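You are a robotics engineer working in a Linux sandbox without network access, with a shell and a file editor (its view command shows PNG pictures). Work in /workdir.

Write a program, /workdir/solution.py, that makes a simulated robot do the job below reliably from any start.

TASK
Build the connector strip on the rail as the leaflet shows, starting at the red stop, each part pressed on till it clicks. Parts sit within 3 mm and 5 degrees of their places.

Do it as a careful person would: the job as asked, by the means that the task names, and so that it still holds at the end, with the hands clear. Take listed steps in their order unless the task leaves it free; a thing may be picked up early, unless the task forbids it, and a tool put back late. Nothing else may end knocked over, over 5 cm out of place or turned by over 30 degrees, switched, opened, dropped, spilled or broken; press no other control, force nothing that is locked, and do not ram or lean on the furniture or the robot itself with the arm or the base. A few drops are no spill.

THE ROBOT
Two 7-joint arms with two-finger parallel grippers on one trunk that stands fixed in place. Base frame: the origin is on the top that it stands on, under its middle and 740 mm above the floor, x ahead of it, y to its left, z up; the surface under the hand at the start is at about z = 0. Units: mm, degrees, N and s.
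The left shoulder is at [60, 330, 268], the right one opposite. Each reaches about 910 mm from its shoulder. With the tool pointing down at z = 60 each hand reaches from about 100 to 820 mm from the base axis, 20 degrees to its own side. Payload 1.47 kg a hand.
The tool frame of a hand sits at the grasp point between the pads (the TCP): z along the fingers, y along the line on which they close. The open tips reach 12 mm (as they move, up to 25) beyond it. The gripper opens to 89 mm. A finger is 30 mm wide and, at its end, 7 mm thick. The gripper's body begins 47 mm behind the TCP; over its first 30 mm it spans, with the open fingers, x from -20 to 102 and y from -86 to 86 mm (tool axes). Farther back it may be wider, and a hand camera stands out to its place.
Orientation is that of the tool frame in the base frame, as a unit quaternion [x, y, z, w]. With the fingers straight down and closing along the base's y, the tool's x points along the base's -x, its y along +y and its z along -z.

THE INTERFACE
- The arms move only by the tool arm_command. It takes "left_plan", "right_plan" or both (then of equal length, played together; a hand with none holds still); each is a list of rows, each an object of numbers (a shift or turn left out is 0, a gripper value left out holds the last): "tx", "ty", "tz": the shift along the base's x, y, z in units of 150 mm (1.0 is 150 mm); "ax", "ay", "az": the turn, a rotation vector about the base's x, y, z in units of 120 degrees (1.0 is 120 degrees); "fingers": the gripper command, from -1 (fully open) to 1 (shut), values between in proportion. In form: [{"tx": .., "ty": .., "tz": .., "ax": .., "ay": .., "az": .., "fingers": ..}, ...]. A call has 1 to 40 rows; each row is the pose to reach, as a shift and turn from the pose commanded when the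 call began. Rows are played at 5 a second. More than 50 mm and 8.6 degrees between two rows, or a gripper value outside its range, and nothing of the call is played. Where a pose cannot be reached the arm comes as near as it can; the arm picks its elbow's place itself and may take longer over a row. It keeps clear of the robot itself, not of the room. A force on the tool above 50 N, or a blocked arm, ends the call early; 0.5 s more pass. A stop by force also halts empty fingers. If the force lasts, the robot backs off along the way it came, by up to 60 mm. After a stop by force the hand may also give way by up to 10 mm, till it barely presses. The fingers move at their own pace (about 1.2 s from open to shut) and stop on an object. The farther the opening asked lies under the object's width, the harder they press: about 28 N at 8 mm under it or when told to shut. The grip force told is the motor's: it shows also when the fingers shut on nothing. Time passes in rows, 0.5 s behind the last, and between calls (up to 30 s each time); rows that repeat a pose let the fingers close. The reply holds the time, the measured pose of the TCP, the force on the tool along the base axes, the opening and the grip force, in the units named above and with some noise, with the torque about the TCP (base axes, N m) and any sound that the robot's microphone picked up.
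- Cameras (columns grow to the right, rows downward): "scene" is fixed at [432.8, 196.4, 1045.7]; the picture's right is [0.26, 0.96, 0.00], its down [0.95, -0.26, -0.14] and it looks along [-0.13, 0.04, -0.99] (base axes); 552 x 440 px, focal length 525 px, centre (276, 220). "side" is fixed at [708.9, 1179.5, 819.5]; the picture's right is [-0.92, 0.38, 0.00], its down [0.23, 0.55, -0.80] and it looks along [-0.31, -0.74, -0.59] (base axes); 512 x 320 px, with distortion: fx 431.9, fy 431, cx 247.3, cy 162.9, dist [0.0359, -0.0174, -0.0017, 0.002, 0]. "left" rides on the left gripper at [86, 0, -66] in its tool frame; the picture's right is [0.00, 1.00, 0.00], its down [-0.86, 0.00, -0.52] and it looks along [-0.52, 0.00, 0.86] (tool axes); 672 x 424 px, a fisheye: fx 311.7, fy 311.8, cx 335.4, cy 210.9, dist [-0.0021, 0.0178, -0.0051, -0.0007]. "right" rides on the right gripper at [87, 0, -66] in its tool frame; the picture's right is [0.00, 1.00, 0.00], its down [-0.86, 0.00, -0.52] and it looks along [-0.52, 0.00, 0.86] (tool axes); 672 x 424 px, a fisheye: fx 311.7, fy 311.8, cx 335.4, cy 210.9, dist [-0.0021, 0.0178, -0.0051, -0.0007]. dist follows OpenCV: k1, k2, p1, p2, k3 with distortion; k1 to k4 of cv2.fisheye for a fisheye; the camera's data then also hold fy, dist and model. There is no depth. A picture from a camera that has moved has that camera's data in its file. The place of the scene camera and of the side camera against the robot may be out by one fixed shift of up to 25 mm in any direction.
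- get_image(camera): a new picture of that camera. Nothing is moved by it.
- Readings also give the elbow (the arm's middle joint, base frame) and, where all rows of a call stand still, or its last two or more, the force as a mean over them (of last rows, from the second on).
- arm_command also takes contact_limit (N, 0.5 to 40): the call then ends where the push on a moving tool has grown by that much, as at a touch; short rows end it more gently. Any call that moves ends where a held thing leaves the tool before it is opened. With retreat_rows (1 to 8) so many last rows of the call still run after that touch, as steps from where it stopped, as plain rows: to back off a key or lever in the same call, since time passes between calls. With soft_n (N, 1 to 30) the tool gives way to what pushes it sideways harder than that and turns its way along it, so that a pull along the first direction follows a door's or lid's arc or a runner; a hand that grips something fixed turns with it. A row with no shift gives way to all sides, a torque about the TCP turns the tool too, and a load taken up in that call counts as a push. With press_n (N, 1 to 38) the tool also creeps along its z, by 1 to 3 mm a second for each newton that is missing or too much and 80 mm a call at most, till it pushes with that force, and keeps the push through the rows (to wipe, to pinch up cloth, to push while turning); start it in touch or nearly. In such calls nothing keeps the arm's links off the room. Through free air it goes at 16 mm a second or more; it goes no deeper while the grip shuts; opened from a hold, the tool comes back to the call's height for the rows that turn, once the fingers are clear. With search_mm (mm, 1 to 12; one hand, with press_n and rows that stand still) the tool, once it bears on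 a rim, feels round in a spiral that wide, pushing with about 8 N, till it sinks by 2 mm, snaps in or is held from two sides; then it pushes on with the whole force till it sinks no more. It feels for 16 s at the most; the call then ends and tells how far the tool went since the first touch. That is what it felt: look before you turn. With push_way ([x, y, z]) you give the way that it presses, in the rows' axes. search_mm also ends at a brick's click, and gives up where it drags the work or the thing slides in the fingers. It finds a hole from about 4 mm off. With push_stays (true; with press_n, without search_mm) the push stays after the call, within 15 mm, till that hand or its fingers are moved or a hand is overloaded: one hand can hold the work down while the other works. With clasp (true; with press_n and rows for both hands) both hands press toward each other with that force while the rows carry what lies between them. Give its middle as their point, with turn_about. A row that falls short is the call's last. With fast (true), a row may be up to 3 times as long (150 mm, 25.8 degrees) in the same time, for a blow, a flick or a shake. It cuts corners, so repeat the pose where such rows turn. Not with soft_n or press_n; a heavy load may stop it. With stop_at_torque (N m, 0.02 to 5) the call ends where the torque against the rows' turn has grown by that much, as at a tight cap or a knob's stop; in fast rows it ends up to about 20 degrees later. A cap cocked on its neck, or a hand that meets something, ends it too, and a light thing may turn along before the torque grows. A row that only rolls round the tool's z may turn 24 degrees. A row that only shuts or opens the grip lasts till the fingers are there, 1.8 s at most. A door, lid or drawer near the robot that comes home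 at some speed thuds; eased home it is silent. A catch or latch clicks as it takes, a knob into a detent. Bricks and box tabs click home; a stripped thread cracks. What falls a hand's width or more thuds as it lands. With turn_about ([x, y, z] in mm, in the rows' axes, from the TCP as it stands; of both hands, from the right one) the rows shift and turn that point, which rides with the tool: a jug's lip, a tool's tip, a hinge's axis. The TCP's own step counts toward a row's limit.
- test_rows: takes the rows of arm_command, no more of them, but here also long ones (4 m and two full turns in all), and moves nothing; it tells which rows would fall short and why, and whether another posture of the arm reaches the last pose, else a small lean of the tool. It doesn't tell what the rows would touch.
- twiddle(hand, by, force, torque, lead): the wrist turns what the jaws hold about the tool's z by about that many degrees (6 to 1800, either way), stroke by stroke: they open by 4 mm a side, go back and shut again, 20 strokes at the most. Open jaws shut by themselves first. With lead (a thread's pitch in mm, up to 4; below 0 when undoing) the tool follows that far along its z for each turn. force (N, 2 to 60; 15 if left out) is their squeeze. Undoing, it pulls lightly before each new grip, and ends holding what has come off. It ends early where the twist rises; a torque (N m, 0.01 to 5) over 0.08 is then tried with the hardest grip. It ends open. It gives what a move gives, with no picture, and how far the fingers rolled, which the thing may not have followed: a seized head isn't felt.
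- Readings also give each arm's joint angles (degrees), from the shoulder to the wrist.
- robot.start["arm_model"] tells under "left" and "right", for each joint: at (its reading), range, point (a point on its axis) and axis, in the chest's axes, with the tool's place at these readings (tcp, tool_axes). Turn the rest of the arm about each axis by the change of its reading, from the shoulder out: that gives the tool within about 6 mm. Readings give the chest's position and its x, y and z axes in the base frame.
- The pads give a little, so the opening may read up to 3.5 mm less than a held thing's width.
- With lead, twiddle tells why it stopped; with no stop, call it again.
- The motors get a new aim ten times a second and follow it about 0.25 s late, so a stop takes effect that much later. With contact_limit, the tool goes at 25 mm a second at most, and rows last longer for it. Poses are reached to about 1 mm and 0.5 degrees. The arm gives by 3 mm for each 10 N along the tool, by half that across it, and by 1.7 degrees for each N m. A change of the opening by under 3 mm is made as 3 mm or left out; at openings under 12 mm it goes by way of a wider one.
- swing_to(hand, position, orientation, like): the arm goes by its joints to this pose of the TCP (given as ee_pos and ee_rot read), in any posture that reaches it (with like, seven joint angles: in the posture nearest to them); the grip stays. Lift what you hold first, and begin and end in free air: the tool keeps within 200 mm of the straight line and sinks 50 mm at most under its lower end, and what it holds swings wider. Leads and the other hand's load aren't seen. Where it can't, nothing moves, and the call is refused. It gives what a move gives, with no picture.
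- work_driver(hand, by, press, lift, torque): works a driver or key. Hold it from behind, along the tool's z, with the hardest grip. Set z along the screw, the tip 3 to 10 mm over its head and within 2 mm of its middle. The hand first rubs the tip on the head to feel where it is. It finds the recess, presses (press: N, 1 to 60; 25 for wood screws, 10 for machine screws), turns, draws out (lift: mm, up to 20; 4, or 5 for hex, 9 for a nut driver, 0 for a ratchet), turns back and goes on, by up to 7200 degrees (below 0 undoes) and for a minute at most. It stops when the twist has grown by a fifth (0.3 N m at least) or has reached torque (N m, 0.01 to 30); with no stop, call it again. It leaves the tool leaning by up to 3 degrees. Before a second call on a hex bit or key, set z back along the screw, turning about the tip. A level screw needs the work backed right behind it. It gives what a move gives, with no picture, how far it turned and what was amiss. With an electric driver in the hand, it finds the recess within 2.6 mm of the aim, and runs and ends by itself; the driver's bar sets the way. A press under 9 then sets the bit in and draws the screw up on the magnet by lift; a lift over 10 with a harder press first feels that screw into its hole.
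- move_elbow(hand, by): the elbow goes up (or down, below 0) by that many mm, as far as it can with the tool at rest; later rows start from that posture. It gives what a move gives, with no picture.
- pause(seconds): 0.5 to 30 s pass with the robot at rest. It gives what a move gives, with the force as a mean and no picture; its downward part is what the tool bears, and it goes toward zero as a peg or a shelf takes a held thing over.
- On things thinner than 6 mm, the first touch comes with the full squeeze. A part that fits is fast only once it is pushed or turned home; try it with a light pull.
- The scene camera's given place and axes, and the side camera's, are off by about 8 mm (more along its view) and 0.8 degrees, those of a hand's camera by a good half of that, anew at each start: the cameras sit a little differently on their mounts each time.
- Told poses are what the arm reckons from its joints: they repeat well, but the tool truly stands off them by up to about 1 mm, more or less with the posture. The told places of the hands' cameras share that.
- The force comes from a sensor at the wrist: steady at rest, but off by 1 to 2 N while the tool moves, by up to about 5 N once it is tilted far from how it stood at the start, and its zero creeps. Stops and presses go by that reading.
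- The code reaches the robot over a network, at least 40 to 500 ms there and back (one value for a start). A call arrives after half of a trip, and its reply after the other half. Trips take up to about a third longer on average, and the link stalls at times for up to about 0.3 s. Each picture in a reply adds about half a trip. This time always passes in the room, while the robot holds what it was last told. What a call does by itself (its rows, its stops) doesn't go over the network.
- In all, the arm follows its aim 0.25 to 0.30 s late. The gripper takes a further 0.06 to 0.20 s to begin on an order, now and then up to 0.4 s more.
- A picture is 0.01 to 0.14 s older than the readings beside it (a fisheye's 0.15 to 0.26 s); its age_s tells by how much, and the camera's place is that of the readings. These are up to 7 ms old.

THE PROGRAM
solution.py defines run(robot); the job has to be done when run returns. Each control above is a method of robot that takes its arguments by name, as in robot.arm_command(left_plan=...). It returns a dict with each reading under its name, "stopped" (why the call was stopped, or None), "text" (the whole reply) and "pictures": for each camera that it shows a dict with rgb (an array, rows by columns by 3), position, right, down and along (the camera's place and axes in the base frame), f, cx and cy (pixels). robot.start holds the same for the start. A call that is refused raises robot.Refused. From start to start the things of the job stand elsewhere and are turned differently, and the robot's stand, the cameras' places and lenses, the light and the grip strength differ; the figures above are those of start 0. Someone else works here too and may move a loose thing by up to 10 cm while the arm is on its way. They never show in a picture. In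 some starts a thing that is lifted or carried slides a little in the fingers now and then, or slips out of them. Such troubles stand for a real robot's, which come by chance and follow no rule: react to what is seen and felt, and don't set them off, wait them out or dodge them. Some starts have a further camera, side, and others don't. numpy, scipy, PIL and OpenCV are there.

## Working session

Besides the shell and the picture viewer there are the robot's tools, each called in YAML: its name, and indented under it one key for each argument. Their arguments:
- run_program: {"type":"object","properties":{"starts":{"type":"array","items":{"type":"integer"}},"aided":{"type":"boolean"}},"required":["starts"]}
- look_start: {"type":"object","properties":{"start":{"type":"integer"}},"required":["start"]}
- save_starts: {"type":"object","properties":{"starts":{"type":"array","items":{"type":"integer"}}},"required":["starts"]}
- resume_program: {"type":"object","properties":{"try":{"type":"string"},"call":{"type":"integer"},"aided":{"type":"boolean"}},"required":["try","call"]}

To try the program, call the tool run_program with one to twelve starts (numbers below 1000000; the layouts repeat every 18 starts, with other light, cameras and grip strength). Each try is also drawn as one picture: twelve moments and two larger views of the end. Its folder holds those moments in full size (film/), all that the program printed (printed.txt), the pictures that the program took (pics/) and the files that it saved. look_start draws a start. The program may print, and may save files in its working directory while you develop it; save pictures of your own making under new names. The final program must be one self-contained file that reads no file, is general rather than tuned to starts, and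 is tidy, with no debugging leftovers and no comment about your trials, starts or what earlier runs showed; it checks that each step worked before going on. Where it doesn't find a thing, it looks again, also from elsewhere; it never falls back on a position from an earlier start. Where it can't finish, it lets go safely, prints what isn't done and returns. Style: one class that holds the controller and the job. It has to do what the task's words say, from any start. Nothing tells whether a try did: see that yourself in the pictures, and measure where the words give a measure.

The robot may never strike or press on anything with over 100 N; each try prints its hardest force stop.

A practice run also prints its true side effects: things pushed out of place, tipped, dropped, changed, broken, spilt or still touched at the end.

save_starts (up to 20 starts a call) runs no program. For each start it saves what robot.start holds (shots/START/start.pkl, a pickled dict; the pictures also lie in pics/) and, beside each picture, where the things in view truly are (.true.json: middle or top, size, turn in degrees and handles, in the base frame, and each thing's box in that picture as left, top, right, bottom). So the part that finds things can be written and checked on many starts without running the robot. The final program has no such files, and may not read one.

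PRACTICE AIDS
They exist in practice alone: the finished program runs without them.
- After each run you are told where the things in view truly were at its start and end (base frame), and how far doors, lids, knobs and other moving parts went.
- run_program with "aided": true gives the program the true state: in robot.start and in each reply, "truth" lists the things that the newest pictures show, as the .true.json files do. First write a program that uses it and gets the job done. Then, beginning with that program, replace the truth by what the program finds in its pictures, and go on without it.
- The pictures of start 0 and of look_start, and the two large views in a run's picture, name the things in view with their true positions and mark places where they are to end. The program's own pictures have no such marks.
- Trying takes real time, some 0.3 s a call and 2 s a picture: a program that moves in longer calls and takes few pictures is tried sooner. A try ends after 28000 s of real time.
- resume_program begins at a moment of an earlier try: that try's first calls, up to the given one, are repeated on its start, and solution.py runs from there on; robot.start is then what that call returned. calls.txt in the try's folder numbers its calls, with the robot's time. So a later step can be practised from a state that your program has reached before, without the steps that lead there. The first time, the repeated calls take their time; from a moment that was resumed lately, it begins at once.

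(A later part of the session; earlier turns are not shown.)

View /workdir/tmp/a.png

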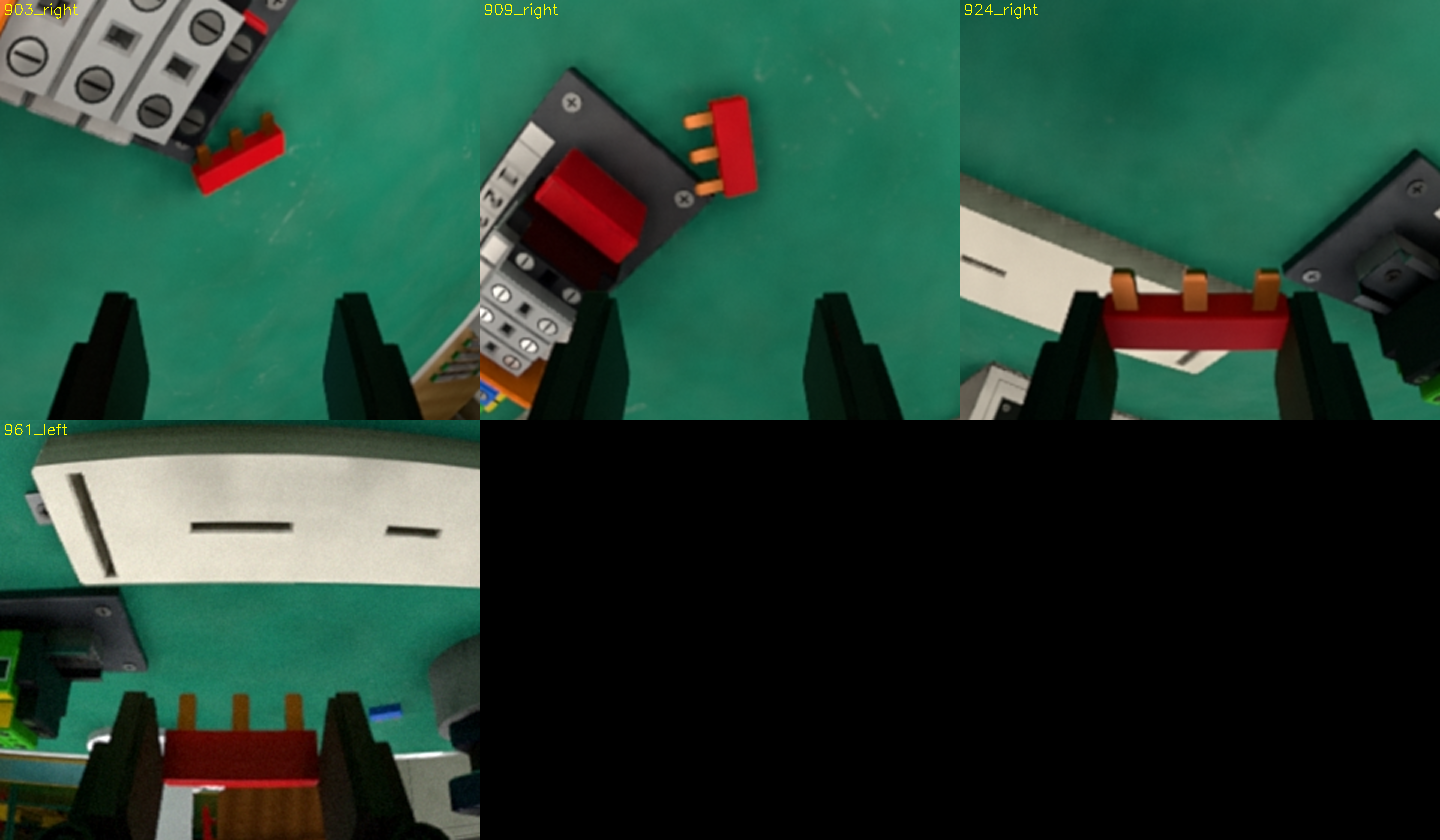

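```bash
cd /workdir; ls; wc -l src/*.py dev/*.py; cat src/10_head.py
```

```text
__pycache__
dev
main.py
pics
runs
shots
solution.py
src
start0
tmp
   289 src/10_head.py
   439 src/20_vision.py
    47 src/25_grips.py
   354 src/30_class.py
   269 src/35_look.py
   112 src/40_grasp.py
   297 src/50_handle.py
    54 dev/cam.py
    99 dev/dbg.py
     5 dev/ed.py
    62 dev/ex.py
     6 dev/fm.py
    38 dev/kin.py
    16 dev/lg.py
     4 dev/mk.py
    14 dev/mont.py
    10 dev/pics.py
    11 dev/pv.py
    23 dev/rec.py
    22 dev/rv.py
    53 dev/sim.py
  2224 total
"""Builds the connector strip of the leaflet on the mounting rail.

Lengths are in mm and poses are 4 x 4 matrices. The rail's frame has x along the rail, away
from the red stop, and z up from the bench. A part's frame has x across its width, y through
its thickness and z up from the tips of its feet or pins.
"""
import itertools
from types import SimpleNamespace as Record

import cv2
import numpy as np
from scipy.optimize import least_squares
from scipy.spatial.transform import Rotation

HANDS = ("left", "right")
FULL_OPENING = 88.8
UP = np.array([0.0, 0.0, 1.0])
HOVER = 75  # the hand comes to every grip from so far above it
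GAPE = 12  # the fingers open so much wider than the part
SHORT_OF_SLOT = 5  # a part is let go so far above its rest in the holder
STIFFNESS = 3.2  # N for each mm that the arm gives along the tool
HARDEST_PRESS = 46  # N

# Balls round the right arm standing straight up: link, place from the shoulder, radius.
ARM_BALLS = np.array([
    (1, 0, 0, -60, 56), (1, 0, 0, 0, 60), (2, 0, 60, 0, 62), (2, 0, 60, 60, 60),
    (2, 0, 48, 115, 58), (2, 0, 10, 160, 58), (3, 0, 0, 205, 55), (3, 22, 0, 252, 56),
    (3, 52, 5, 293, 58), (4, 52, -58, 293, 58), (4, 20, -58, 338, 56), (4, -18, -42, 385, 56),
    (4, -25, 0, 425, 50), (5, -25, 0, 475, 47), (5, -25, -18, 525, 48), (5, -25, -58, 575, 48),
    (5, -25, -62, 635, 52), (6, -25, 0, 635, 52), (6, -62, 0, 640, 50), (6, -101, 0, 640, 52),
    (6, -101, 0, 690, 48), (6, -101, 0, 730, 46)], float)
# Balls round the gripper's body and its camera, in the tool frame.
BODY_BALLS = np.array([
    (0, -20, -120, 43), (0, 20, -120, 43), (0, -32, -90, 32), (0, 0, -90, 34), (0, 32, -90, 32),
    (0, -43, -64, 23), (0, -14, -64, 23), (0, 14, -64, 23), (0, 43, -64, 23),
    (-14, -47, -54, 8), (-14, 47, -54, 8), (14, -47, -54, 8), (14, 47, -54, 8),
    (-49, -9, -86, 7.5), (-49, 9, -86, 7.5), (-35, 0, -104, 22),
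    (88, 0, -70, 27), (66, 0, -98, 18), (46, 0, -122, 18)], float)
# Edges of a wide open finger that the hand's camera sees: both ends, and the way out of it.
FINGER_EDGES = np.array([((15, 46.4, 10.7), (15, 49, 10.7), (0, 0, 1)),
                         ((-11, 45.1, 12.1), (11, 45.1, 12.1), (0, -1, 0)),
                         ((-15, 44.7, 8), (-15, 44.7, -16), (0, -1, 0)),
                         ((15, 51.9, 8), (15, 51.9, -4), (0, 1, 0))])
JOINT_ROOM = np.radians([[-166, 166], [-106, 108], [-150, 150], [10, 173], [-160, 160],
                         [-86, 166], [-159, 159]])
TUCKS = ((-45, 131), (-30, 112), (-10, 100), (10, 85))  # shoulder's lean and elbow's bend
JOINT_SWEEP = np.array([40, 40, 25, 30, 18, 18, 8])  # checks for each radian of a joint's turn


def mirrored(x0, x1, thickness, z0, z1):
    """Two boxes (x0, x1, y0, y1, z0, z1), one on each side of a part's middle."""
    half = thickness / 2
    return [(x0, x1, -half, half, z0, z1), (-x1, -x0, -half, half, z0, z1)]


def centred(width, thickness, z0, z1):
    """One box on a part's middle."""
    return [(-width / 2, width / 2, -thickness / 2, thickness / 2, z0, z1)]


def shape(colour, boxes, slot=None):
    """A kind of part; its first box is its body. Some have a slot in the holder: its middle
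    along the holder, its length and width, and the part's turn in it."""
    boxes = np.array(boxes, float)
    return Record(colour=colour, boxes=boxes, slot=slot, width=2 * boxes[:, 1].max(),
                  thickness=2 * boxes[:, 3].max(), height=boxes[:, 5].max())


TERMINAL = centred(54, 15, 9, 34.3) + centred(34, 15, 34.3, 51) + mirrored(17.9, 27, 15, 0, 9)
CLAMP = centred(50, 12, 9, 28) + centred(34, 12, 28, 44) + mirrored(17.9, 25, 12, 0, 9)
PARTITION = centred(56, 4, 9, 61) + mirrored(17.9, 28, 4, 0, 9)
LONG_BRIDGE = centred(42.8, 8, 12, 27) + centred(5, 3, 0, 12) + mirrored(12.9, 17.9, 3, 0, 12)
SHORT_BRIDGE = centred(27.4, 8, 12, 27) + mirrored(5.2, 10.2, 3, 0, 12)
TAG = centred(30, 11, 12, 30) + centred(3, 5, 0, 12)
SHAPES = {
    "end clamp": shape("black", CLAMP),
    "phase terminal": shape("pale", TERMINAL),
    "neutral terminal": shape("blue", TERMINAL),
    "earth terminal": shape("green", TERMINAL),
    "partition plate": shape("orange", PARTITION, (-85.8, 5.6, 57.6, -90)),
    "red bridge": shape("red", LONG_BRIDGE, (-30.3, 37.4, 4.6, 0)),
    "blue bridge": shape("blue", SHORT_BRIDGE, (36.3, 22, 4.6, 0)),
    "marker tag": shape("pale", TAG, (88.8, 6.6, 4.6, -90)),
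}

# The leaflet's steps: kind, middle along the rail, height of its lowest tips when it is home.
STEPS = [
    ("end clamp", -63.8, 17), ("phase terminal", -49.9, 17), ("phase terminal", -34.5, 17),
    ("phase terminal", -19.1, 17), ("partition plate", -9.2, 17),
    ("neutral terminal", 0.7, 17), ("neutral terminal", 16.1, 17), ("earth terminal", 31.5, 17),
    ("earth terminal", 46.9, 17), ("end clamp", 60.8, 17), ("red bridge", -34.5, 56),
    ("blue bridge", 8.4, 56), ("marker tag", 60.8, 49)]

# The fixtures, as boxes in their own frames.
PLATE = (-110, 110, -45.8, 40.2, 0, 6)
RAIL = (-70, 92, -17.5, 17.5, 6, 26)
STOP = (-85, -70, -22, 22, 6, 37)
PLATE_SCREWS = np.array([(x, y, 9.0) for x in (-100.2, 100.2) for y in (-35.3, 29.7)])
HOLDER = (-101, 101, -34.5, 34.5, 0, 15)
HOLDER_LUGS = (-114, 114, -9, 9, 0, 5)
SLOT_FLOOR = 3
LEAFLET = (-214, 214, -4, 190, -150, 304)  # leaning back about its front edge
LEAFLET_LEAN = 28
# In the rail's frame: the bench top's edges, and the wall, the rack and the next bench.
BENCH = (-600, 590, -310, 490)
SURROUNDINGS = [(-3000, 3000, 470, 3000, 0, 2000), (-3000, -640, 40, 3000, 0, 2000),
                (610, 3000, 335, 3000, 0, 2000), (680, 3000, -300, 3000, 0, 280)]


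def shift(x, y=0.0, z=0.0):
    pose = np.eye(4)
    pose[:3, 3] = x if np.ndim(x) else (x, y, z)
    return pose


def turn(axis, degrees):
    """A turn about "x", "y", "z" or a unit vector."""
    axis = np.eye(3)["xyz".index(axis)] if isinstance(axis, str) else np.asarray(axis)
    pose = np.eye(4)
    pose[:3, :3] = rotations(axis, np.radians(degrees))
    return pose


def rotations(axis, angles):
    cross = np.array([[0, -axis[2], axis[1]], [axis[2], 0, -axis[0]], [-axis[1], axis[0], 0]])
    angles = np.asarray(angles)[..., None, None]
    return np.eye(3) + np.sin(angles) * cross + (1 - np.cos(angles)) * (cross @ cross)


def frame(x, z, origin=(0, 0, 0)):
    pose = shift(np.asarray(origin, float))
    pose[:3, :3] = np.column_stack([x, np.cross(z, x), z])
    return pose


def carry(pose, points):
    """Points of a frame, or of a stack of frames, in the frame that holds it."""
    points = np.asarray(points, float)
    moved = points @ np.swapaxes(pose[..., :3, :3], -1, -2)
    return moved + (pose[..., :3, 3] if pose.ndim == 2 else pose[..., None, :3, 3])


def difference(start, goal):
    """The shift and the rotation vector (degrees) from one pose to another."""
    rotation = Rotation.from_matrix(goal[:3, :3] @ start[:3, :3].T)
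    return goal[:3, 3] - start[:3, 3], rotation.as_rotvec(degrees=True)


def corners(boxes):
    boxes = np.reshape(boxes, (-1, 3, 2))
    picks = np.array(list(itertools.product((0, 1), repeat=3)))
    return boxes[:, np.arange(3), picks]


def solids(boxes, pose=np.eye(4), radius=0.0):
    """Rounded boxes as rows: the map into each box (12), its half sizes (3) and the radius."""
    boxes = np.reshape(boxes, (-1, 3, 2)).astype(float)
    maps = np.tile(np.linalg.inv(pose)[:3], (len(boxes), 1, 1))
    maps[:, :, 3] -= boxes.mean(2)
    return np.column_stack([maps.reshape(-1, 12), np.ptp(boxes, axis=2) / 2,
                            np.broadcast_to(radius, len(boxes))]).astype(np.float32)


NOTHING = solids(np.zeros((0, 6)))


def distance(points, things):
    """From each point to the nearest of the solids; below zero inside of one."""
    flat = points.reshape(-1, 3).astype(np.float32)
    result = np.empty(len(flat), np.float32)
    for at in range(0, len(flat), 4096):
        chunk = flat[at:at + 4096].T
        out = [np.abs(things[:, 4 * i:4 * i + 3] @ chunk + things[:, 4 * i + 3, None])
               - things[:, 12 + i, None] for i in range(3)]
        inside = np.minimum(np.maximum(np.maximum(out[0], out[1]), out[2]), 0)
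        outside = np.sqrt(sum(np.maximum(side, 0) ** 2 for side in out))
        result[at:at + 4096] = (outside + inside - things[:, 15, None]).min(0)
    return result.reshape(points.shape[:-1])


def tip_reach(opening):
    """How far the finger tips stand out beyond the TCP."""
    return np.sqrt(55.0 ** 2 - (opening / 2 - 9) ** 2) - 30


def finger_balls(opening):
    """Balls (x, y, z, radius) that fill both fingers, in the tool frame."""
    balls = [(x, 3.5, z, 3.5) for x in (-11.5, -4, 4, 11.5) for z in (-3.5, -10.5, -17.5)]
    balls += [(x, y, z, 0) for x in (-15, 0, 15) for y, z in ((0, 0), (7, 0), (0, -12), (9, -20))]
    balls += [(x, 8, z, 9) for x in (-7, 7) for z in (-30, -42)]
    balls += [(0, 16, -58, 18), (0, 24, -76, 19)]
    balls = np.array(balls, float) + (0, opening / 2, tip_reach(opening), 0)
    return np.vstack([balls, balls * (1, -1, 1, 1)])


def make_arm(model, chest, side):
    """An arm's joint axes, tool and balls with all joints at zero; side is 1 for the right."""
    points = np.array(model["point"], float) + chest
    axes = np.array(model["axis"], float)
    axes /= np.linalg.norm(axes, axis=1)[:, None]
    tool = shift(np.array(model["tcp"]) + chest)
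    tool[:3, :3] = Rotation.from_matrix(np.transpose(model["tool_axes"])).as_matrix()
    for joint, angle in enumerate(model["at"]):
        back = shift(points[joint]) @ turn(axes[joint], -angle) @ shift(-points[joint])
        points[joint + 1:] = carry(back, points[joint + 1:])
        axes[joint + 1:] = axes[joint + 1:] @ back[:3, :3].T
        tool = back @ tool
    return Record(points=points, axes=axes, tool=tool, shoulder=points[0],
                  balls=points[0] + ARM_BALLS[:, 1:4] * (1, side, 1))


def link_poses(arm, joints):
    """For rows of joint angles (radians): how each of the seven links has moved from zero."""
    joints = np.atleast_2d(joints)
    poses = np.tile(np.eye(4), (len(joints), 7, 1, 1))
    for joint in range(7):
        rotation = rotations(arm.axes[joint], joints[:, joint])
        poses[:, joint, :3, :3] = rotation
        poses[:, joint, :3, 3] = arm.points[joint] - rotation @ arm.points[joint]
        if joint:
            poses[:, joint] = poses[:, joint - 1] @ poses[:, joint]
    return poses


def tool_poses(arm, joints):
    return link_poses(arm, joints)[:, 6] @ arm.tool


def solve_joints(arm, goals, joints, weights=np.ones(7), rounds=14):
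    """Least joint motion from the given rows to the goals, and whether each got there."""
    joints = np.array(np.atleast_2d(joints))
    goals = np.broadcast_to(goals, (len(joints), 4, 4))
    reached, rows = np.zeros(len(joints), bool), np.arange(len(joints))
    for _ in range(rounds):
        links = link_poses(arm, joints[rows])
        tool, goal = links[:, 6] @ arm.tool, goals[rows]
        twist = np.cross(tool[:, :3, :3], goal[:, :3, :3], axis=-2).sum(-1) / 2
        error = np.hstack([(goal[:, :3, 3] - tool[:, :3, 3]) / 300, twist])
        size = np.linalg.norm(error, axis=1)
        reached[rows] = (size < 1e-3) & ((tool[:, :3, :3] * goal[:, :3, :3]).sum((1, 2)) > 2)
        rows, links, tool, error, size = (a[size > 2e-4] for a in (rows, links, tool, error, size))
        if not len(rows):
            break
        axes = np.einsum("njab,jb->nja", links[..., :3, :3], arm.axes)
        points = np.einsum("njab,jb->nja", links[..., :3, :3], arm.points) + links[..., :3, 3]
        levers = np.cross(axes, tool[:, None, :3, 3] - points) / 300
        columns = np.concatenate([levers, axes], 2) * weights[:, None]
        normal = np.swapaxes(columns, 1, 2) @ columns + 2e-4 * np.eye(6)
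        error *= np.minimum(1, 0.35 / size)[:, None]
        joints[rows] += weights * (columns @ np.linalg.solve(normal, error[..., None]))[..., 0]
    return joints, reached


def postures(arm, goals, swivels):
    """Joint rows that reach the goals, by swivel (third joint) and wrist side; and their goals."""
    index, swivel, wrist = (a.ravel() for a in np.meshgrid(
        np.arange(len(goals)), np.radians(swivels), (1, -1), indexing="ij"))
    goals, side = goals[index], arm.axes[0, 2]
    out = goals[:, :3, 3] - 246 * goals[:, :3, 2] - arm.shoulder
    level = np.maximum(np.hypot(out[:, 0], out[:, 1]) - 50 * np.abs(goals[:, 2, 2]), 60)
    span = np.clip(np.hypot(level, out[:, 2]), 130, 635)
    upper, fore = 297.7, 351.2
    joints = np.zeros((len(goals), 7))
    joints[:, 1] = (np.arctan2(level, out[:, 2]) - 0.177
                    - np.arccos((upper ** 2 + span ** 2 - fore ** 2) / (2 * upper * span)))
    joints[:, 2] = swivel
    joints[:, 3] = 0.4 + np.arccos((span ** 2 - upper ** 2 - fore ** 2) / (2 * upper * fore))
    centre = carry(link_poses(arm, joints)[:, 3], arm.points[5:6])[:, 0] - arm.shoulder
    joints[:, 0] = side * (np.arctan2(out[:, 1], out[:, 0]) - np.arctan2(centre[:, 1], centre[:, 0]))
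    rest = np.swapaxes(link_poses(arm, joints)[:, 3, :3, :3], 1, 2) @ goals[:, :3, :3] @ arm.tool[:3, :3].T
    joints[:, 4] = side * np.arctan2(wrist * rest[:, 1, 2], wrist * rest[:, 0, 2])
    joints[:, 5] = arm.axes[5, 1] * wrist * np.arccos(np.clip(rest[:, 2, 2], -1, 1))
    joints[:, 6] = side * np.arctan2(wrist * rest[:, 2, 1], -wrist * rest[:, 2, 0])
    keep = (np.linalg.norm(out, axis=1) < 740) & (joints[:, 5] > JOINT_ROOM[5, 0] - 0.4)
    joints, reached = solve_joints(arm, goals[keep], joints[keep], np.array([1, 1, 0, 1, 1, 1, 1.0]))
    joints = (joints + np.pi) % (2 * np.pi) - np.pi
    reached &= within_limits(joints)
    return joints[reached], index[keep][reached]


def within_limits(joints):
    return ((joints > JOINT_ROOM[:, 0]) & (joints < JOINT_ROOM[:, 1])).all(-1)


def faces_forward(arm, joints):
    """Whether the wrist is well ahead of the shoulder, the way that the first joint faces."""
    links = link_poses(arm, joints * (0, 1, 1, 1, 1, 1, 1))
    ahead, aside, _ = (carry(links[:, 4], arm.points[5:6])[:, 0] - arm.shoulder).T
    return (ahead > 100) & (np.abs(aside) < 1.5 * ahead) & (joints[:, 1] > -0.8)
```

```bash
cd /workdir; cat src/20_vision.py
```

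```text
# Colours as (log red/green, log blue/green). Neutral is split by brightness into pale and black.
TINTS = {"mat": (-1.05, -0.25), "pale": (0, 0), "blue": (-1.0, 0.6), "green": (-0.85, -1.2),
         "yellow": (0.1, -1.4), "orange": (0.7, -1.6), "copper": (0.65, -0.65), "red": (1.4, 0)}
COLOURS = list(TINTS) + ["black", "hidden"]
HIDDEN = COLOURS.index("hidden")
# What else shows on a part beside its own colour: pins, labels, shade.
ALSO = {"black": [], "pale": [], "blue": ["copper", "orange", "yellow"], "green": ["yellow"],
        "orange": ["copper", "yellow"], "red": ["copper", "orange", "yellow"]}


def make_view(picture, mount=np.eye(4)):
    """A picture with its camera, and for each pixel how much it looks like each colour."""
    told = shift(np.array(picture["position"], float))
    told[:3, :3] = Rotation.from_matrix(
        np.column_stack([picture["right"], picture["down"], picture["along"]])).as_matrix()
    rgb = np.asarray(picture["rgb"])[..., :3].astype(np.float32)
    logs = np.log(cv2.GaussianBlur(rgb, (0, 0), 0.6) + 8)
    warm, cold = logs[..., 0] - logs[..., 1], logs[..., 2] - logs[..., 1]
    gaps = np.array([(warm - a) ** 2 + (cold - b) ** 2 for a, b in TINTS.values()])
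    shares = np.exp(np.maximum((gaps.min(0) - gaps) * 4, -30))
    shares /= shares.sum(0)
    mat = shares[0] > 0.9
    level = np.percentile(logs[..., 1][mat], 60) if mat.sum() > 500 else 4.7
    dark = 1 / (1 + np.exp((logs[..., 1] - level + 0.55) * 10))
    shares = np.concatenate([shares, (shares[1] * dark)[None]])
    shares[1] *= 1 - dark
    return Record(told=told, pose=told @ mount, rgb=rgb, shares=shares,
                  labels=shares.argmax(0).astype(np.uint8),
                  focal=np.array([picture["f"], picture.get("fy", picture["f"])], float),
                  centre=np.array([picture["cx"], picture["cy"]], float),
                  dist=np.r_[picture.get("dist", []), np.zeros(5)],
                  fisheye=picture.get("model") == "fisheye", screens=NOTHING)


def project(view, points, pose=None):
    """Pixels of points in the base frame; far outside the picture for those behind the lens."""
    pose = view.pose if pose is None else pose
    local = (points - pose[:3, 3]) @ pose[:3, :3]
    k, side = view.dist, np.hypot(local[..., 0], local[..., 1]) + 1e-9
    angle = np.arctan2(side, local[..., 2])
    if view.fisheye:
        square = angle ** 2
        radius = angle * (1 + square * (k[0] + square * (k[1] + square * (k[2] + square * k[3]))))
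    else:
        radius = np.tan(np.minimum(angle, 0.8))
        radius = radius * (1 + radius ** 2 * (k[0] + radius ** 2 * k[1]))
    radius = np.where(angle < (1.4 if view.fisheye else 0.8), radius, 5.0)
    return view.centre + view.focal * local[..., :2] * (radius / side)[..., None]


def rays(view, pixels):
    """Unit directions in the base frame through pixels."""
    plane = (np.asarray(pixels, float) - view.centre) / view.focal
    seen, k = np.linalg.norm(plane, axis=-1) + 1e-9, view.dist
    true = seen
    for _ in range(3):
        square = true ** 2
        true = seen / (1 + square * (k[0] + square * (k[1] + view.fisheye * square * (k[2] + square * k[3]))))
    angle = true if view.fisheye else np.arctan(true)
    local = np.concatenate([plane * (np.sin(angle) / seen)[..., None], np.cos(angle)[..., None]], -1)
    return local @ view.pose[:3, :3].T


def on_level(view, pixels, height):
    """Where the rays through pixels come down to a height."""
    ways = rays(view, pixels)
    return view.pose[:3, 3] + ways * ((height - view.pose[2, 3]) / np.minimum(ways[..., 2], -0.02))[..., None]


def in_picture(view, pixels, border=2):
    inside = ((pixels > border) & (pixels < np.array(view.labels.shape[::-1]) - 1 - border)).all(-1)
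    return inside & (np.linalg.norm((pixels - view.centre) / view.focal, axis=-1) < 1.02)


def labels_at(view, points):
    pixels = project(view, points)
    inside = in_picture(view, pixels)
    pixels = np.rint(pixels * inside[..., None]).astype(int)
    return np.where(inside, view.labels[pixels[..., 1], pixels[..., 0]], HIDDEN)


def sample(image, pixels):
    pixels = pixels.astype(np.float32)
    return cv2.remap(image, pixels[..., 0], pixels[..., 1], cv2.INTER_LINEAR,
                     borderMode=cv2.BORDER_REPLICATE)


def blocked(eye, points, things, margin=0.0):
    """Whether the line from the eye to each point passes through one of the solids."""
    ways = (np.reshape(points, (-1, 3)) - eye).T.astype(np.float32)
    hit = np.zeros(ways.shape[1], bool)
    for thing in things:
        into, half, radius = thing[:12].reshape(3, 4), thing[12:15, None], thing[15]
        index = np.flatnonzero(~hit)
        start = (into[:, :3] @ eye + into[:, 3]).astype(np.float32)[:, None]
        way = into[:, :3] @ ways[:, index] + 1e-9
        middle, span = -start / way, (half + radius + margin) / np.abs(way)
        enter, leave = np.maximum((middle - span).max(0), 0), np.minimum((middle + span).min(0), 1)
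        inside = enter < leave
        index, way, at = index[inside], way[:, inside], (enter + leave)[inside] / 2
        if radius:
            for _ in range(3):
                core = np.clip(start + way * at, -half, half)
                at = np.clip(((core - start) * way).sum(0) / (way * way).sum(0), 0, 1)
            index = index[np.linalg.norm(start + way * at - core, axis=0) < radius + margin]
        hit[index] = True
    return hit.reshape(np.shape(points)[:-1])


def hide(view, things, colours=None, margin=0.0):
    """Marks what shows the solids instead of the bench as hidden, in these colours or in all."""
    chosen = [COLOURS.index(name) for name in colours or COLOURS[1:-1]]
    rows, columns = np.nonzero(np.isin(view.labels, chosen))
    points = on_level(view, np.column_stack([columns, rows]), 0)
    hit = blocked(view.pose[:3, 3], points, things, margin)
    view.labels[rows[hit], columns[hit]] = HIDDEN


def patch(x0, x1, y0, y1, z, spacing):
    """Points spread over a level rectangle."""
    xs, ys = (np.linspace(a, b, int((b - a) / spacing) + 1 + (b > a)) for a, b in ((x0, x1), (y0, y1)))
    return np.array([(x, y, z) for x in xs for y in ys], float)


def rim(x0, x1, y0, y1, z, out, spacing):
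    """Points along a level rectangle's edge, by out outside of it."""
    sides = [(x0, x1, y0 - out, y0 - out), (x0, x1, y1 + out, y1 + out),
             (x0 - out, x0 - out, y0, y1), (x1 + out, x1 + out, y0, y1)]
    return np.vstack([patch(*side, z, spacing) for side in sides])


def looks_of_fixtures():
    """For each fixture: groups of points on and round it, and the colours that they show."""
    neutral, face = ("pale", "black"), turn("x", 90 - LEAFLET_LEAN)
    print_colours = [name for name in COLOURS[1:-1]]
    return {
        "rail": [(rim(*PLATE[:4], 6, -3, 30), neutral), (rim(*PLATE[:4], 0, 6, 30), ("mat",)),
                 (patch(-82, -73, -16, 16, 37, 12), ("red",)),
                 (patch(-70, 70, -38, -38, 6, 20), ("pale",)),
                 (patch(-60, 85, 33, 33, 6, 20), ("black",))],
        "holder": [(rim(*HOLDER[:4], 15, -3, 25), ("pale", "orange")),
                   (rim(*HOLDER[:4], 8, 12, 25), ("mat",)),
                   (patch(-70, 90, -20, 20, 15, 20), ("pale",))],
        "leaflet": [(carry(face, patch(-190, 190, 25, 280, 0, 65)), print_colours),
                    (carry(face, patch(-200, 200, 7, 7, 0, 30)), ("pale",)),
                    (carry(face, patch(-203, 203, 10, 120, 0, 28)[np.r_[:5, -5:0]]), ("pale",)),
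                    (patch(-200, 200, -8, -8, 0, 30), ("mat",)),
                    (carry(face, patch(-220, 220, 5, 45, 0, 12)[np.r_[:5, -5:0]]), ("mat",))]}


def locate(views, groups, around, spread, random):
    """The level pose near a guess at which a fixture's points best show their colours, and
    the share of them that do. The spread is in x, y and degrees of the guess's frame."""
    points = np.vstack([group for group, _ in groups])
    table = np.vstack([np.tile([(name in colours) - 0.7 * (name not in colours) for name in COLOURS],
                               (len(group), 1)) / len(group) / len(groups) for group, colours in groups])
    table[:, HIDDEN] = 0

    def poses(rows):
        stack = np.tile(np.eye(4), (len(rows), 1, 1))
        stack[:, :3, :3], stack[:, :2, 3] = rotations(UP, np.radians(rows[:, 2])), rows[:, :2]
        return around @ stack

    def scores(rows):
        total = seen = 0
        for view in views:
            labels = labels_at(view, carry(poses(rows), points))
            total = total + table[np.arange(len(points)), labels]
            seen = seen + (labels != HIDDEN)
        return (total / np.maximum(seen, 1)).sum(1)

    rows = random.uniform(-1, 1, (int(np.clip(np.prod(spread) / 1200, 1500, 40000)), 3)) * spread
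    for size in (14, 9, 6, 4, 2.5, 1.5, 1):
        marks = np.concatenate([scores(rows[at:at + 2000]) for at in range(0, len(rows), 2000)])
        best = rows[np.argsort(-marks)[:int(8 + size * 6)]]
        rows = np.vstack([best, np.repeat(best, 14, 0)
                          + random.normal(0, size, (14 * len(best), 3)) * (1, 1, 0.5)])
    return poses(np.median(best, 0)[None])[0], marks.max()


MARK_PITCH = 0.25


def mark_grid(half_x, half_y):
    """Points of a level plane round its origin, as fine as marks are sought."""
    xs, ys = (np.arange(-count, count + 1) * MARK_PITCH
              for count in np.rint(np.array([half_x, half_y]) / MARK_PITCH))
    return np.stack([*np.meshgrid(xs, ys), np.zeros((len(ys), len(xs)))], -1)


def screw_mark():
    radius = np.linalg.norm(mark_grid(7, 7), axis=-1)
    return (radius < 4.5) - 0.4 * (radius < 1.6)


def slot_mark(length, width):
    return -1.0 * (np.abs(mark_grid(length / 2 + 4, width / 2 + 4)) < (length / 2, width / 2, 1)).all(-1)


def find_mark(view, pose, mark, within):
    """The point of a plane, near its origin, at which a pattern of light and dark shows; or None."""
    half = np.array(mark.shape[::-1]) // 2
    grid = carry(pose, mark_grid(*(half * MARK_PITCH + within)))
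    if not in_picture(view, project(view, pose[:3, 3]), 14):
        return None
    match = cv2.matchTemplate(sample(view.rgb[..., 0], project(view, grid)),
                              cv2.GaussianBlur(mark.astype(np.float32), (0, 0), 2), cv2.TM_CCOEFF_NORMED)
    row, column = np.unravel_index(match.argmax(), match.shape)
    if match.max() < 0.7 or min(row, column) == 0 or max(row, column) == len(match) - 1:
        return None
    fine = [(a - c) / (a - 2 * b + c) / 2
            for a, b, c in (match[row, column - 1:column + 2], match[row - 1:row + 2, column])]
    return grid[row + half[1], column + half[0]] + pose[:3, :2] @ fine * MARK_PITCH


def find_slots(view, holder):
    """The holder's exact pose from its empty slots, or None."""
    for pose in (holder, holder @ turn("z", 180)):
        slots = [SHAPES[kind].slot for kind in ("red bridge", "blue bridge", "marker tag")]
        found = [(along, find_mark(view, pose @ shift(along, 0, HOLDER[5]), slot_mark(length, width), 12))
                 for along, length, width, _ in slots]
        found = [(along, point) for along, point in found if point is not None]
        if len(found) >= 2:
            alongs, points = map(np.array, zip(*found))
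            way = np.polyfit(alongs, points, 1)[0]
            if abs(np.linalg.norm(way) - 1) < 0.025:
                way /= np.linalg.norm(way)
                return frame(way, UP, points.mean(0) - way * alongs.mean() - UP * HOLDER[5])
    return None


def nudge(values):
    """The pose of a small shift (mm) and turn (degrees)."""
    pose = shift(np.asarray(values[:3], float))
    pose[:3, :3] = Rotation.from_rotvec(values[3:], degrees=True).as_matrix()
    return pose


def find_fingers(views, tool, mount):
    """Points on the outline of the open fingers, at the last view's tool pose; the pixels at
    which they show, dark in every view; and the outline's normals there."""
    view, steps = views[-1], np.arange(-9, 12, 0.25)
    image = np.max([other.rgb.sum(2) for other in views], 0).astype(np.float32)
    found = []
    for first, last, out in np.vstack([FINGER_EDGES, FINGER_EDGES * (1, -1, 1)]):
        points = np.linspace(first, last, 4)
        pixels, outer = project(view, carry(tool, [points, points + out]), view.told @ mount)
        normals = np.gradient(pixels, axis=0)[:, ::-1] * (1, -1)
        normals *= (np.sign(((outer - pixels) * normals).sum(1)) / np.linalg.norm(normals, axis=1))[:, None]
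        profiles = sample(image, pixels[:, None] + steps[:, None] * normals[:, None])
        for point, pixel, normal, profile in zip(carry(tool, points), pixels, normals, profiles):
            at = np.convolve(np.diff(np.log(profile + 60)), np.ones(5), "same").argmax()
            near = np.s_[max(at - 7, 0):at + 8]
            rises = np.maximum(np.diff(profile)[near], 1e-6)
            found.append((point, pixel + normal * (rises @ (steps[:-1][near] + 0.125)) / rises.sum(), normal))
    return map(np.array, zip(*found))


def adjust_mount(views, tool, rail, random):
    """The camera's offset on its mount and the rail's pose that fit the plate's screws and the
    fingers in all views; also the number of screws that were used and their mean miss in pixels."""
    guesses = [locate([view], looks_of_fixtures()["rail"], rail, (25, 25, 5), random)[0] for view in views]
    values, fingers = np.zeros(10), None

    def poses(values):
        return nudge(values[:6]), rail @ nudge(np.r_[values[6:9], 0, 0, values[9]])

    def misses(values):
        mount, plate = poses(values)
        screws = carry(plate, PLATE_SCREWS)
        rows = [project(view, screws[at], view.told @ mount) - pixel for view, at, pixel in seen]
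        if fingers:
            points, pixels, normals = fingers
            rows.append(((project(views[-1], points, views[-1].told @ mount) - pixels) * normals).sum(1))
        return np.concatenate(rows + [values[:6] / (20, 20, 20, 4, 4, 4), [plate[2, 3]]])

    for within in (9, 3):
        seen = [(view, at, find_mark(view, guess @ shift(screw), screw_mark(), within))
                for view, guess in zip(views, guesses) for at, screw in enumerate(PLATE_SCREWS)]
        seen = [(view, at, project(view, point)) for view, at, point in seen if point is not None]
        if len(seen) < 10:
            return np.eye(4), rail, 0, 0.0
        values = least_squares(misses, values, loss="cauchy").x
        guesses = [view.pose @ np.linalg.inv(view.told @ poses(values)[0]) @ poses(values)[1] for view in views]
    for loss in ("soft_l1", "cauchy"):
        fingers = list(find_fingers(views, tool, poses(values)[0]))
        result = least_squares(misses, values, loss=loss)
        values = result.x
    errors = np.linalg.norm(result.fun[:2 * len(seen)].reshape(-1, 2), axis=1)
    return *poses(values), (errors < 3).sum(), np.minimum(errors, 3).mean()


def edge_points(boxes):
    """Points along the boxes' edges, and the normals of the two faces that meet there."""
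    rows = []
    for box in np.reshape(boxes, (-1, 3, 2)):
        for along, first_end, second_end in itertools.product(range(3), (0, 1), (0, 1)):
            first, second = (along + 1) % 3, (along + 2) % 3
            low, high = box[along]
            for at in np.linspace(low + 1, high - 1, int((high - low) / 2)):
                row = np.zeros((3, 3))
                row[0, [along, first, second]] = at, box[first, first_end], box[second, second_end]
                row[1, first], row[2, second] = 2 * first_end - 1, 2 * second_end - 1
                rows.append(row)
    return np.swapaxes(rows, 0, 1)


EDGES = {kind: edge_points(form.boxes) for kind, form in SHAPES.items()}


def outline(view, kind, pose):
    """Points of the part on its outline in this view, and the outward normals in the picture."""
    points, first, second = EDGES[kind]
    eye = carry(np.linalg.inv(pose), view.pose[:3, 3])
    toward = eye - points
    edge = ((toward * first).sum(1) > 0) != ((toward * second).sum(1) > 0)
    points, toward, along = points[edge], toward[edge], np.cross(first, second)[edge]
    out = np.cross(along, toward)
    out *= (np.sign((out * (first + second)[edge]).sum(1)) / np.linalg.norm(out, axis=1))[:, None]
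    keep = ~blocked(eye, eye + 2 * (points + 0.8 * out - eye), solids(SHAPES[kind].boxes))
    pixels = project(view, carry(pose, points))
    keep &= in_picture(view, pixels, 4)
    keep &= ~blocked(view.pose[:3, 3], carry(pose, points + 0.8 * out), view.screens)
    tangents = (project(view, carry(pose, points + along)) - pixels)[:, ::-1] * (1, -1)
    outward = ((project(view, carry(pose, points + out)) - pixels) * tangents).sum(1)
    normals = tangents * (np.sign(outward) / (np.linalg.norm(tangents, axis=1) + 1e-9))[:, None]
    return points[keep], normals[keep]


def own_colours(kind):
    colour = SHAPES[kind].colour
    return [COLOURS.index(name) for name in [colour] + ALSO[colour]]


def likeness(view, kind):
    """A picture that falls off across the outline of a part of this kind."""
    if SHAPES[kind].colour == "black":
        return -1.5 * np.log(cv2.GaussianBlur(view.rgb[..., 1], (0, 0), 0.6) + 20)
    return 0.7 * view.shares[own_colours(kind)].sum(0) + 0.5 * (1 - view.shares[0])


def fit(views, kind, pose, freedom, axes=np.eye(4), reach=6.0):
    """Moves a part's outline onto the edges of its colour. The freedom says how far it may be
    off along and about the given axes (mm, degrees), the reach how far edges are sought (mm).
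    Returns the pose and the share of the outline that lies on an edge."""
    pivot = frame(axes[:3, 0], axes[:3, 2], carry(pose, (0, 0, SHAPES[kind].height / 2)))
    within = np.linalg.inv(pivot) @ pose
    images = [likeness(view, kind) for view in views]
    values, support = np.zeros(7), 0.0
    prior = np.diag(1 / np.maximum(np.r_[freedom, 0.5], 1e-3) ** 2)
    for window in reach * np.array([1, 1, 0.7, 0.5, 0.35, 0.25, 0.2, 0.2]):
        poses = [pivot @ nudge(values[:6] + 0.1 * step) @ within for step in np.eye(7)[:, :6]]
        slopes, misses, weights = [], [], []
        for view, image in zip(views, images):
            points, normals = outline(view, kind, poses[6])
            if len(points) < 8:
                continue
            pixels = project(view, carry(np.array(poses), points))
            scale = view.focal[0] / np.linalg.norm(pivot[:3, 3] - view.pose[:3, 3])
            limit = max(2.0, window * scale)
            steps = np.arange(-np.ceil(limit) - 2, np.ceil(limit) + 2.1, 0.5)
            profile = sample(image, pixels[6][:, None] + steps[:, None] * normals[:, None])
            drops = sum(profile[:, 4 - at:-4 - at] - np.roll(profile, -at, 1)[:, 4:-4]
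                        for at in (1, 2, 3, 4)) / 4
            best = (drops * np.exp(-0.5 * (steps[4:-4] / limit) ** 2)).argmax(1)
            near = best[:, None] + np.arange(9)
            falls = np.maximum(-np.diff(np.take_along_axis(profile, near, 1)), 0) + 1e-6
            misses.append((falls * (steps[near[:, :-1]] + 0.25)).sum(1) / falls.sum(1) - values[6])
            slopes.append(np.column_stack([((pixels[:6] - pixels[6]) * normals).sum(2).T / 0.1,
                                           np.ones(len(points))]))
            strong = np.clip(drops[np.arange(len(best)), best] * 2.5 - 0.5, 0, 1)
            weights.append(strong / (1 + (misses[-1] / (0.4 * limit)) ** 2) ** 2)
        if not slopes:
            return pose, 0.0
        slopes, misses, weights = np.vstack(slopes), np.hstack(misses), np.hstack(weights)
        support = np.mean((weights > 0.15) & (np.abs(misses) < 1.2))
        weighted = slopes.T * weights * 0.5
        values += np.linalg.solve(weighted @ slopes + prior, weighted @ misses - prior @ values)
    return pivot @ nudge(values[:6]) @ within, support


def silhouette(view, kind, pose, origin=(0, 0), size=None):
    """The part's mask in the picture, or in a window of it."""
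    mask = np.zeros(size or view.labels.shape, np.uint8)
    for pixels in project(view, carry(pose, corners(SHAPES[kind].boxes))):
        cv2.fillConvexPoly(mask, cv2.convexHull(np.rint((pixels - origin) * 8).astype(np.int32)),
                           1, shift=3)
    return mask > 0


def resting_poses(kind):
    """How a part can lie or stand on the bench, with its middle over the origin: flat first."""
    form = SHAPES[kind]
    turns = [turn("x", 90), turn("y", 90), turn("x", 180)]
    turns += [np.eye(4)] * (form.slot is None)
    poses = []
    for pose in turns:
        points = carry(pose, corners(form.boxes).reshape(-1, 3))
        middle = (points.min(0) + points.max(0)) / 2
        poses.append(shift(-middle[0], -middle[1], -points[:, 2].min()) @ pose)
    return poses


def middle_of(part):
    return carry(part.pose, (0, 0, SHAPES[part.kind].height / 2))


def match_blob(view, blob, kinds, floor=0.0):
    """The kind and resting pose that best cover a blob of pixels, and how well (0 to 1)."""
    rows, columns = np.nonzero(blob)
    centre = np.array([columns.mean(), rows.mean()])
    origin = np.maximum([columns.min() - 25, rows.min() - 25], 0)
    window = np.s_[origin[1]:rows.max() + 26, origin[0]:columns.max() + 26]
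    blob, shown = blob[window], view.labels[window] != HIDDEN
    places = np.stack(np.meshgrid(*map(np.arange, blob.shape[::-1])), -1) + origin

    def overlap(kind, pose):
        mask = silhouette(view, kind, pose, origin, blob.shape)
        return (mask & blob).sum() / (((mask & shown) | blob).sum() + 0.3 * (mask & ~shown).sum())

    guesses = []
    for kind in kinds:
        for way, rest in enumerate(resting_poses(kind)):
            spot = on_level(view, centre, floor + middle_of(Record(kind=kind, pose=rest))[2])
            for yaw in range(0, 180 if way > 1 else 360, 15):
                pose = shift(spot[0], spot[1], floor) @ turn("z", yaw) @ rest
                mask = silhouette(view, kind, pose, origin, blob.shape) & shown
                if mask.any():
                    pose = shift(spot - on_level(view, places[mask].mean(0), spot[2])) @ pose
                    guesses.append((overlap(kind, pose) - 0.03 * (way > 0), way, kind, pose))
    guesses.sort(key=lambda guess: -guess[0])
    results = []
    for _, way, kind, pose in guesses[:6]:
        pose, support = fit([view], kind, pose, (8, 8, 0, 0, 0, 15))
        mark = 0.65 * overlap(kind, pose) + 0.35 * support - 0.03 * (way > 0)
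        results.append(Record(kind=kind, pose=pose, mark=mark))
    return max(results, key=lambda part: part.mark, default=None)
```

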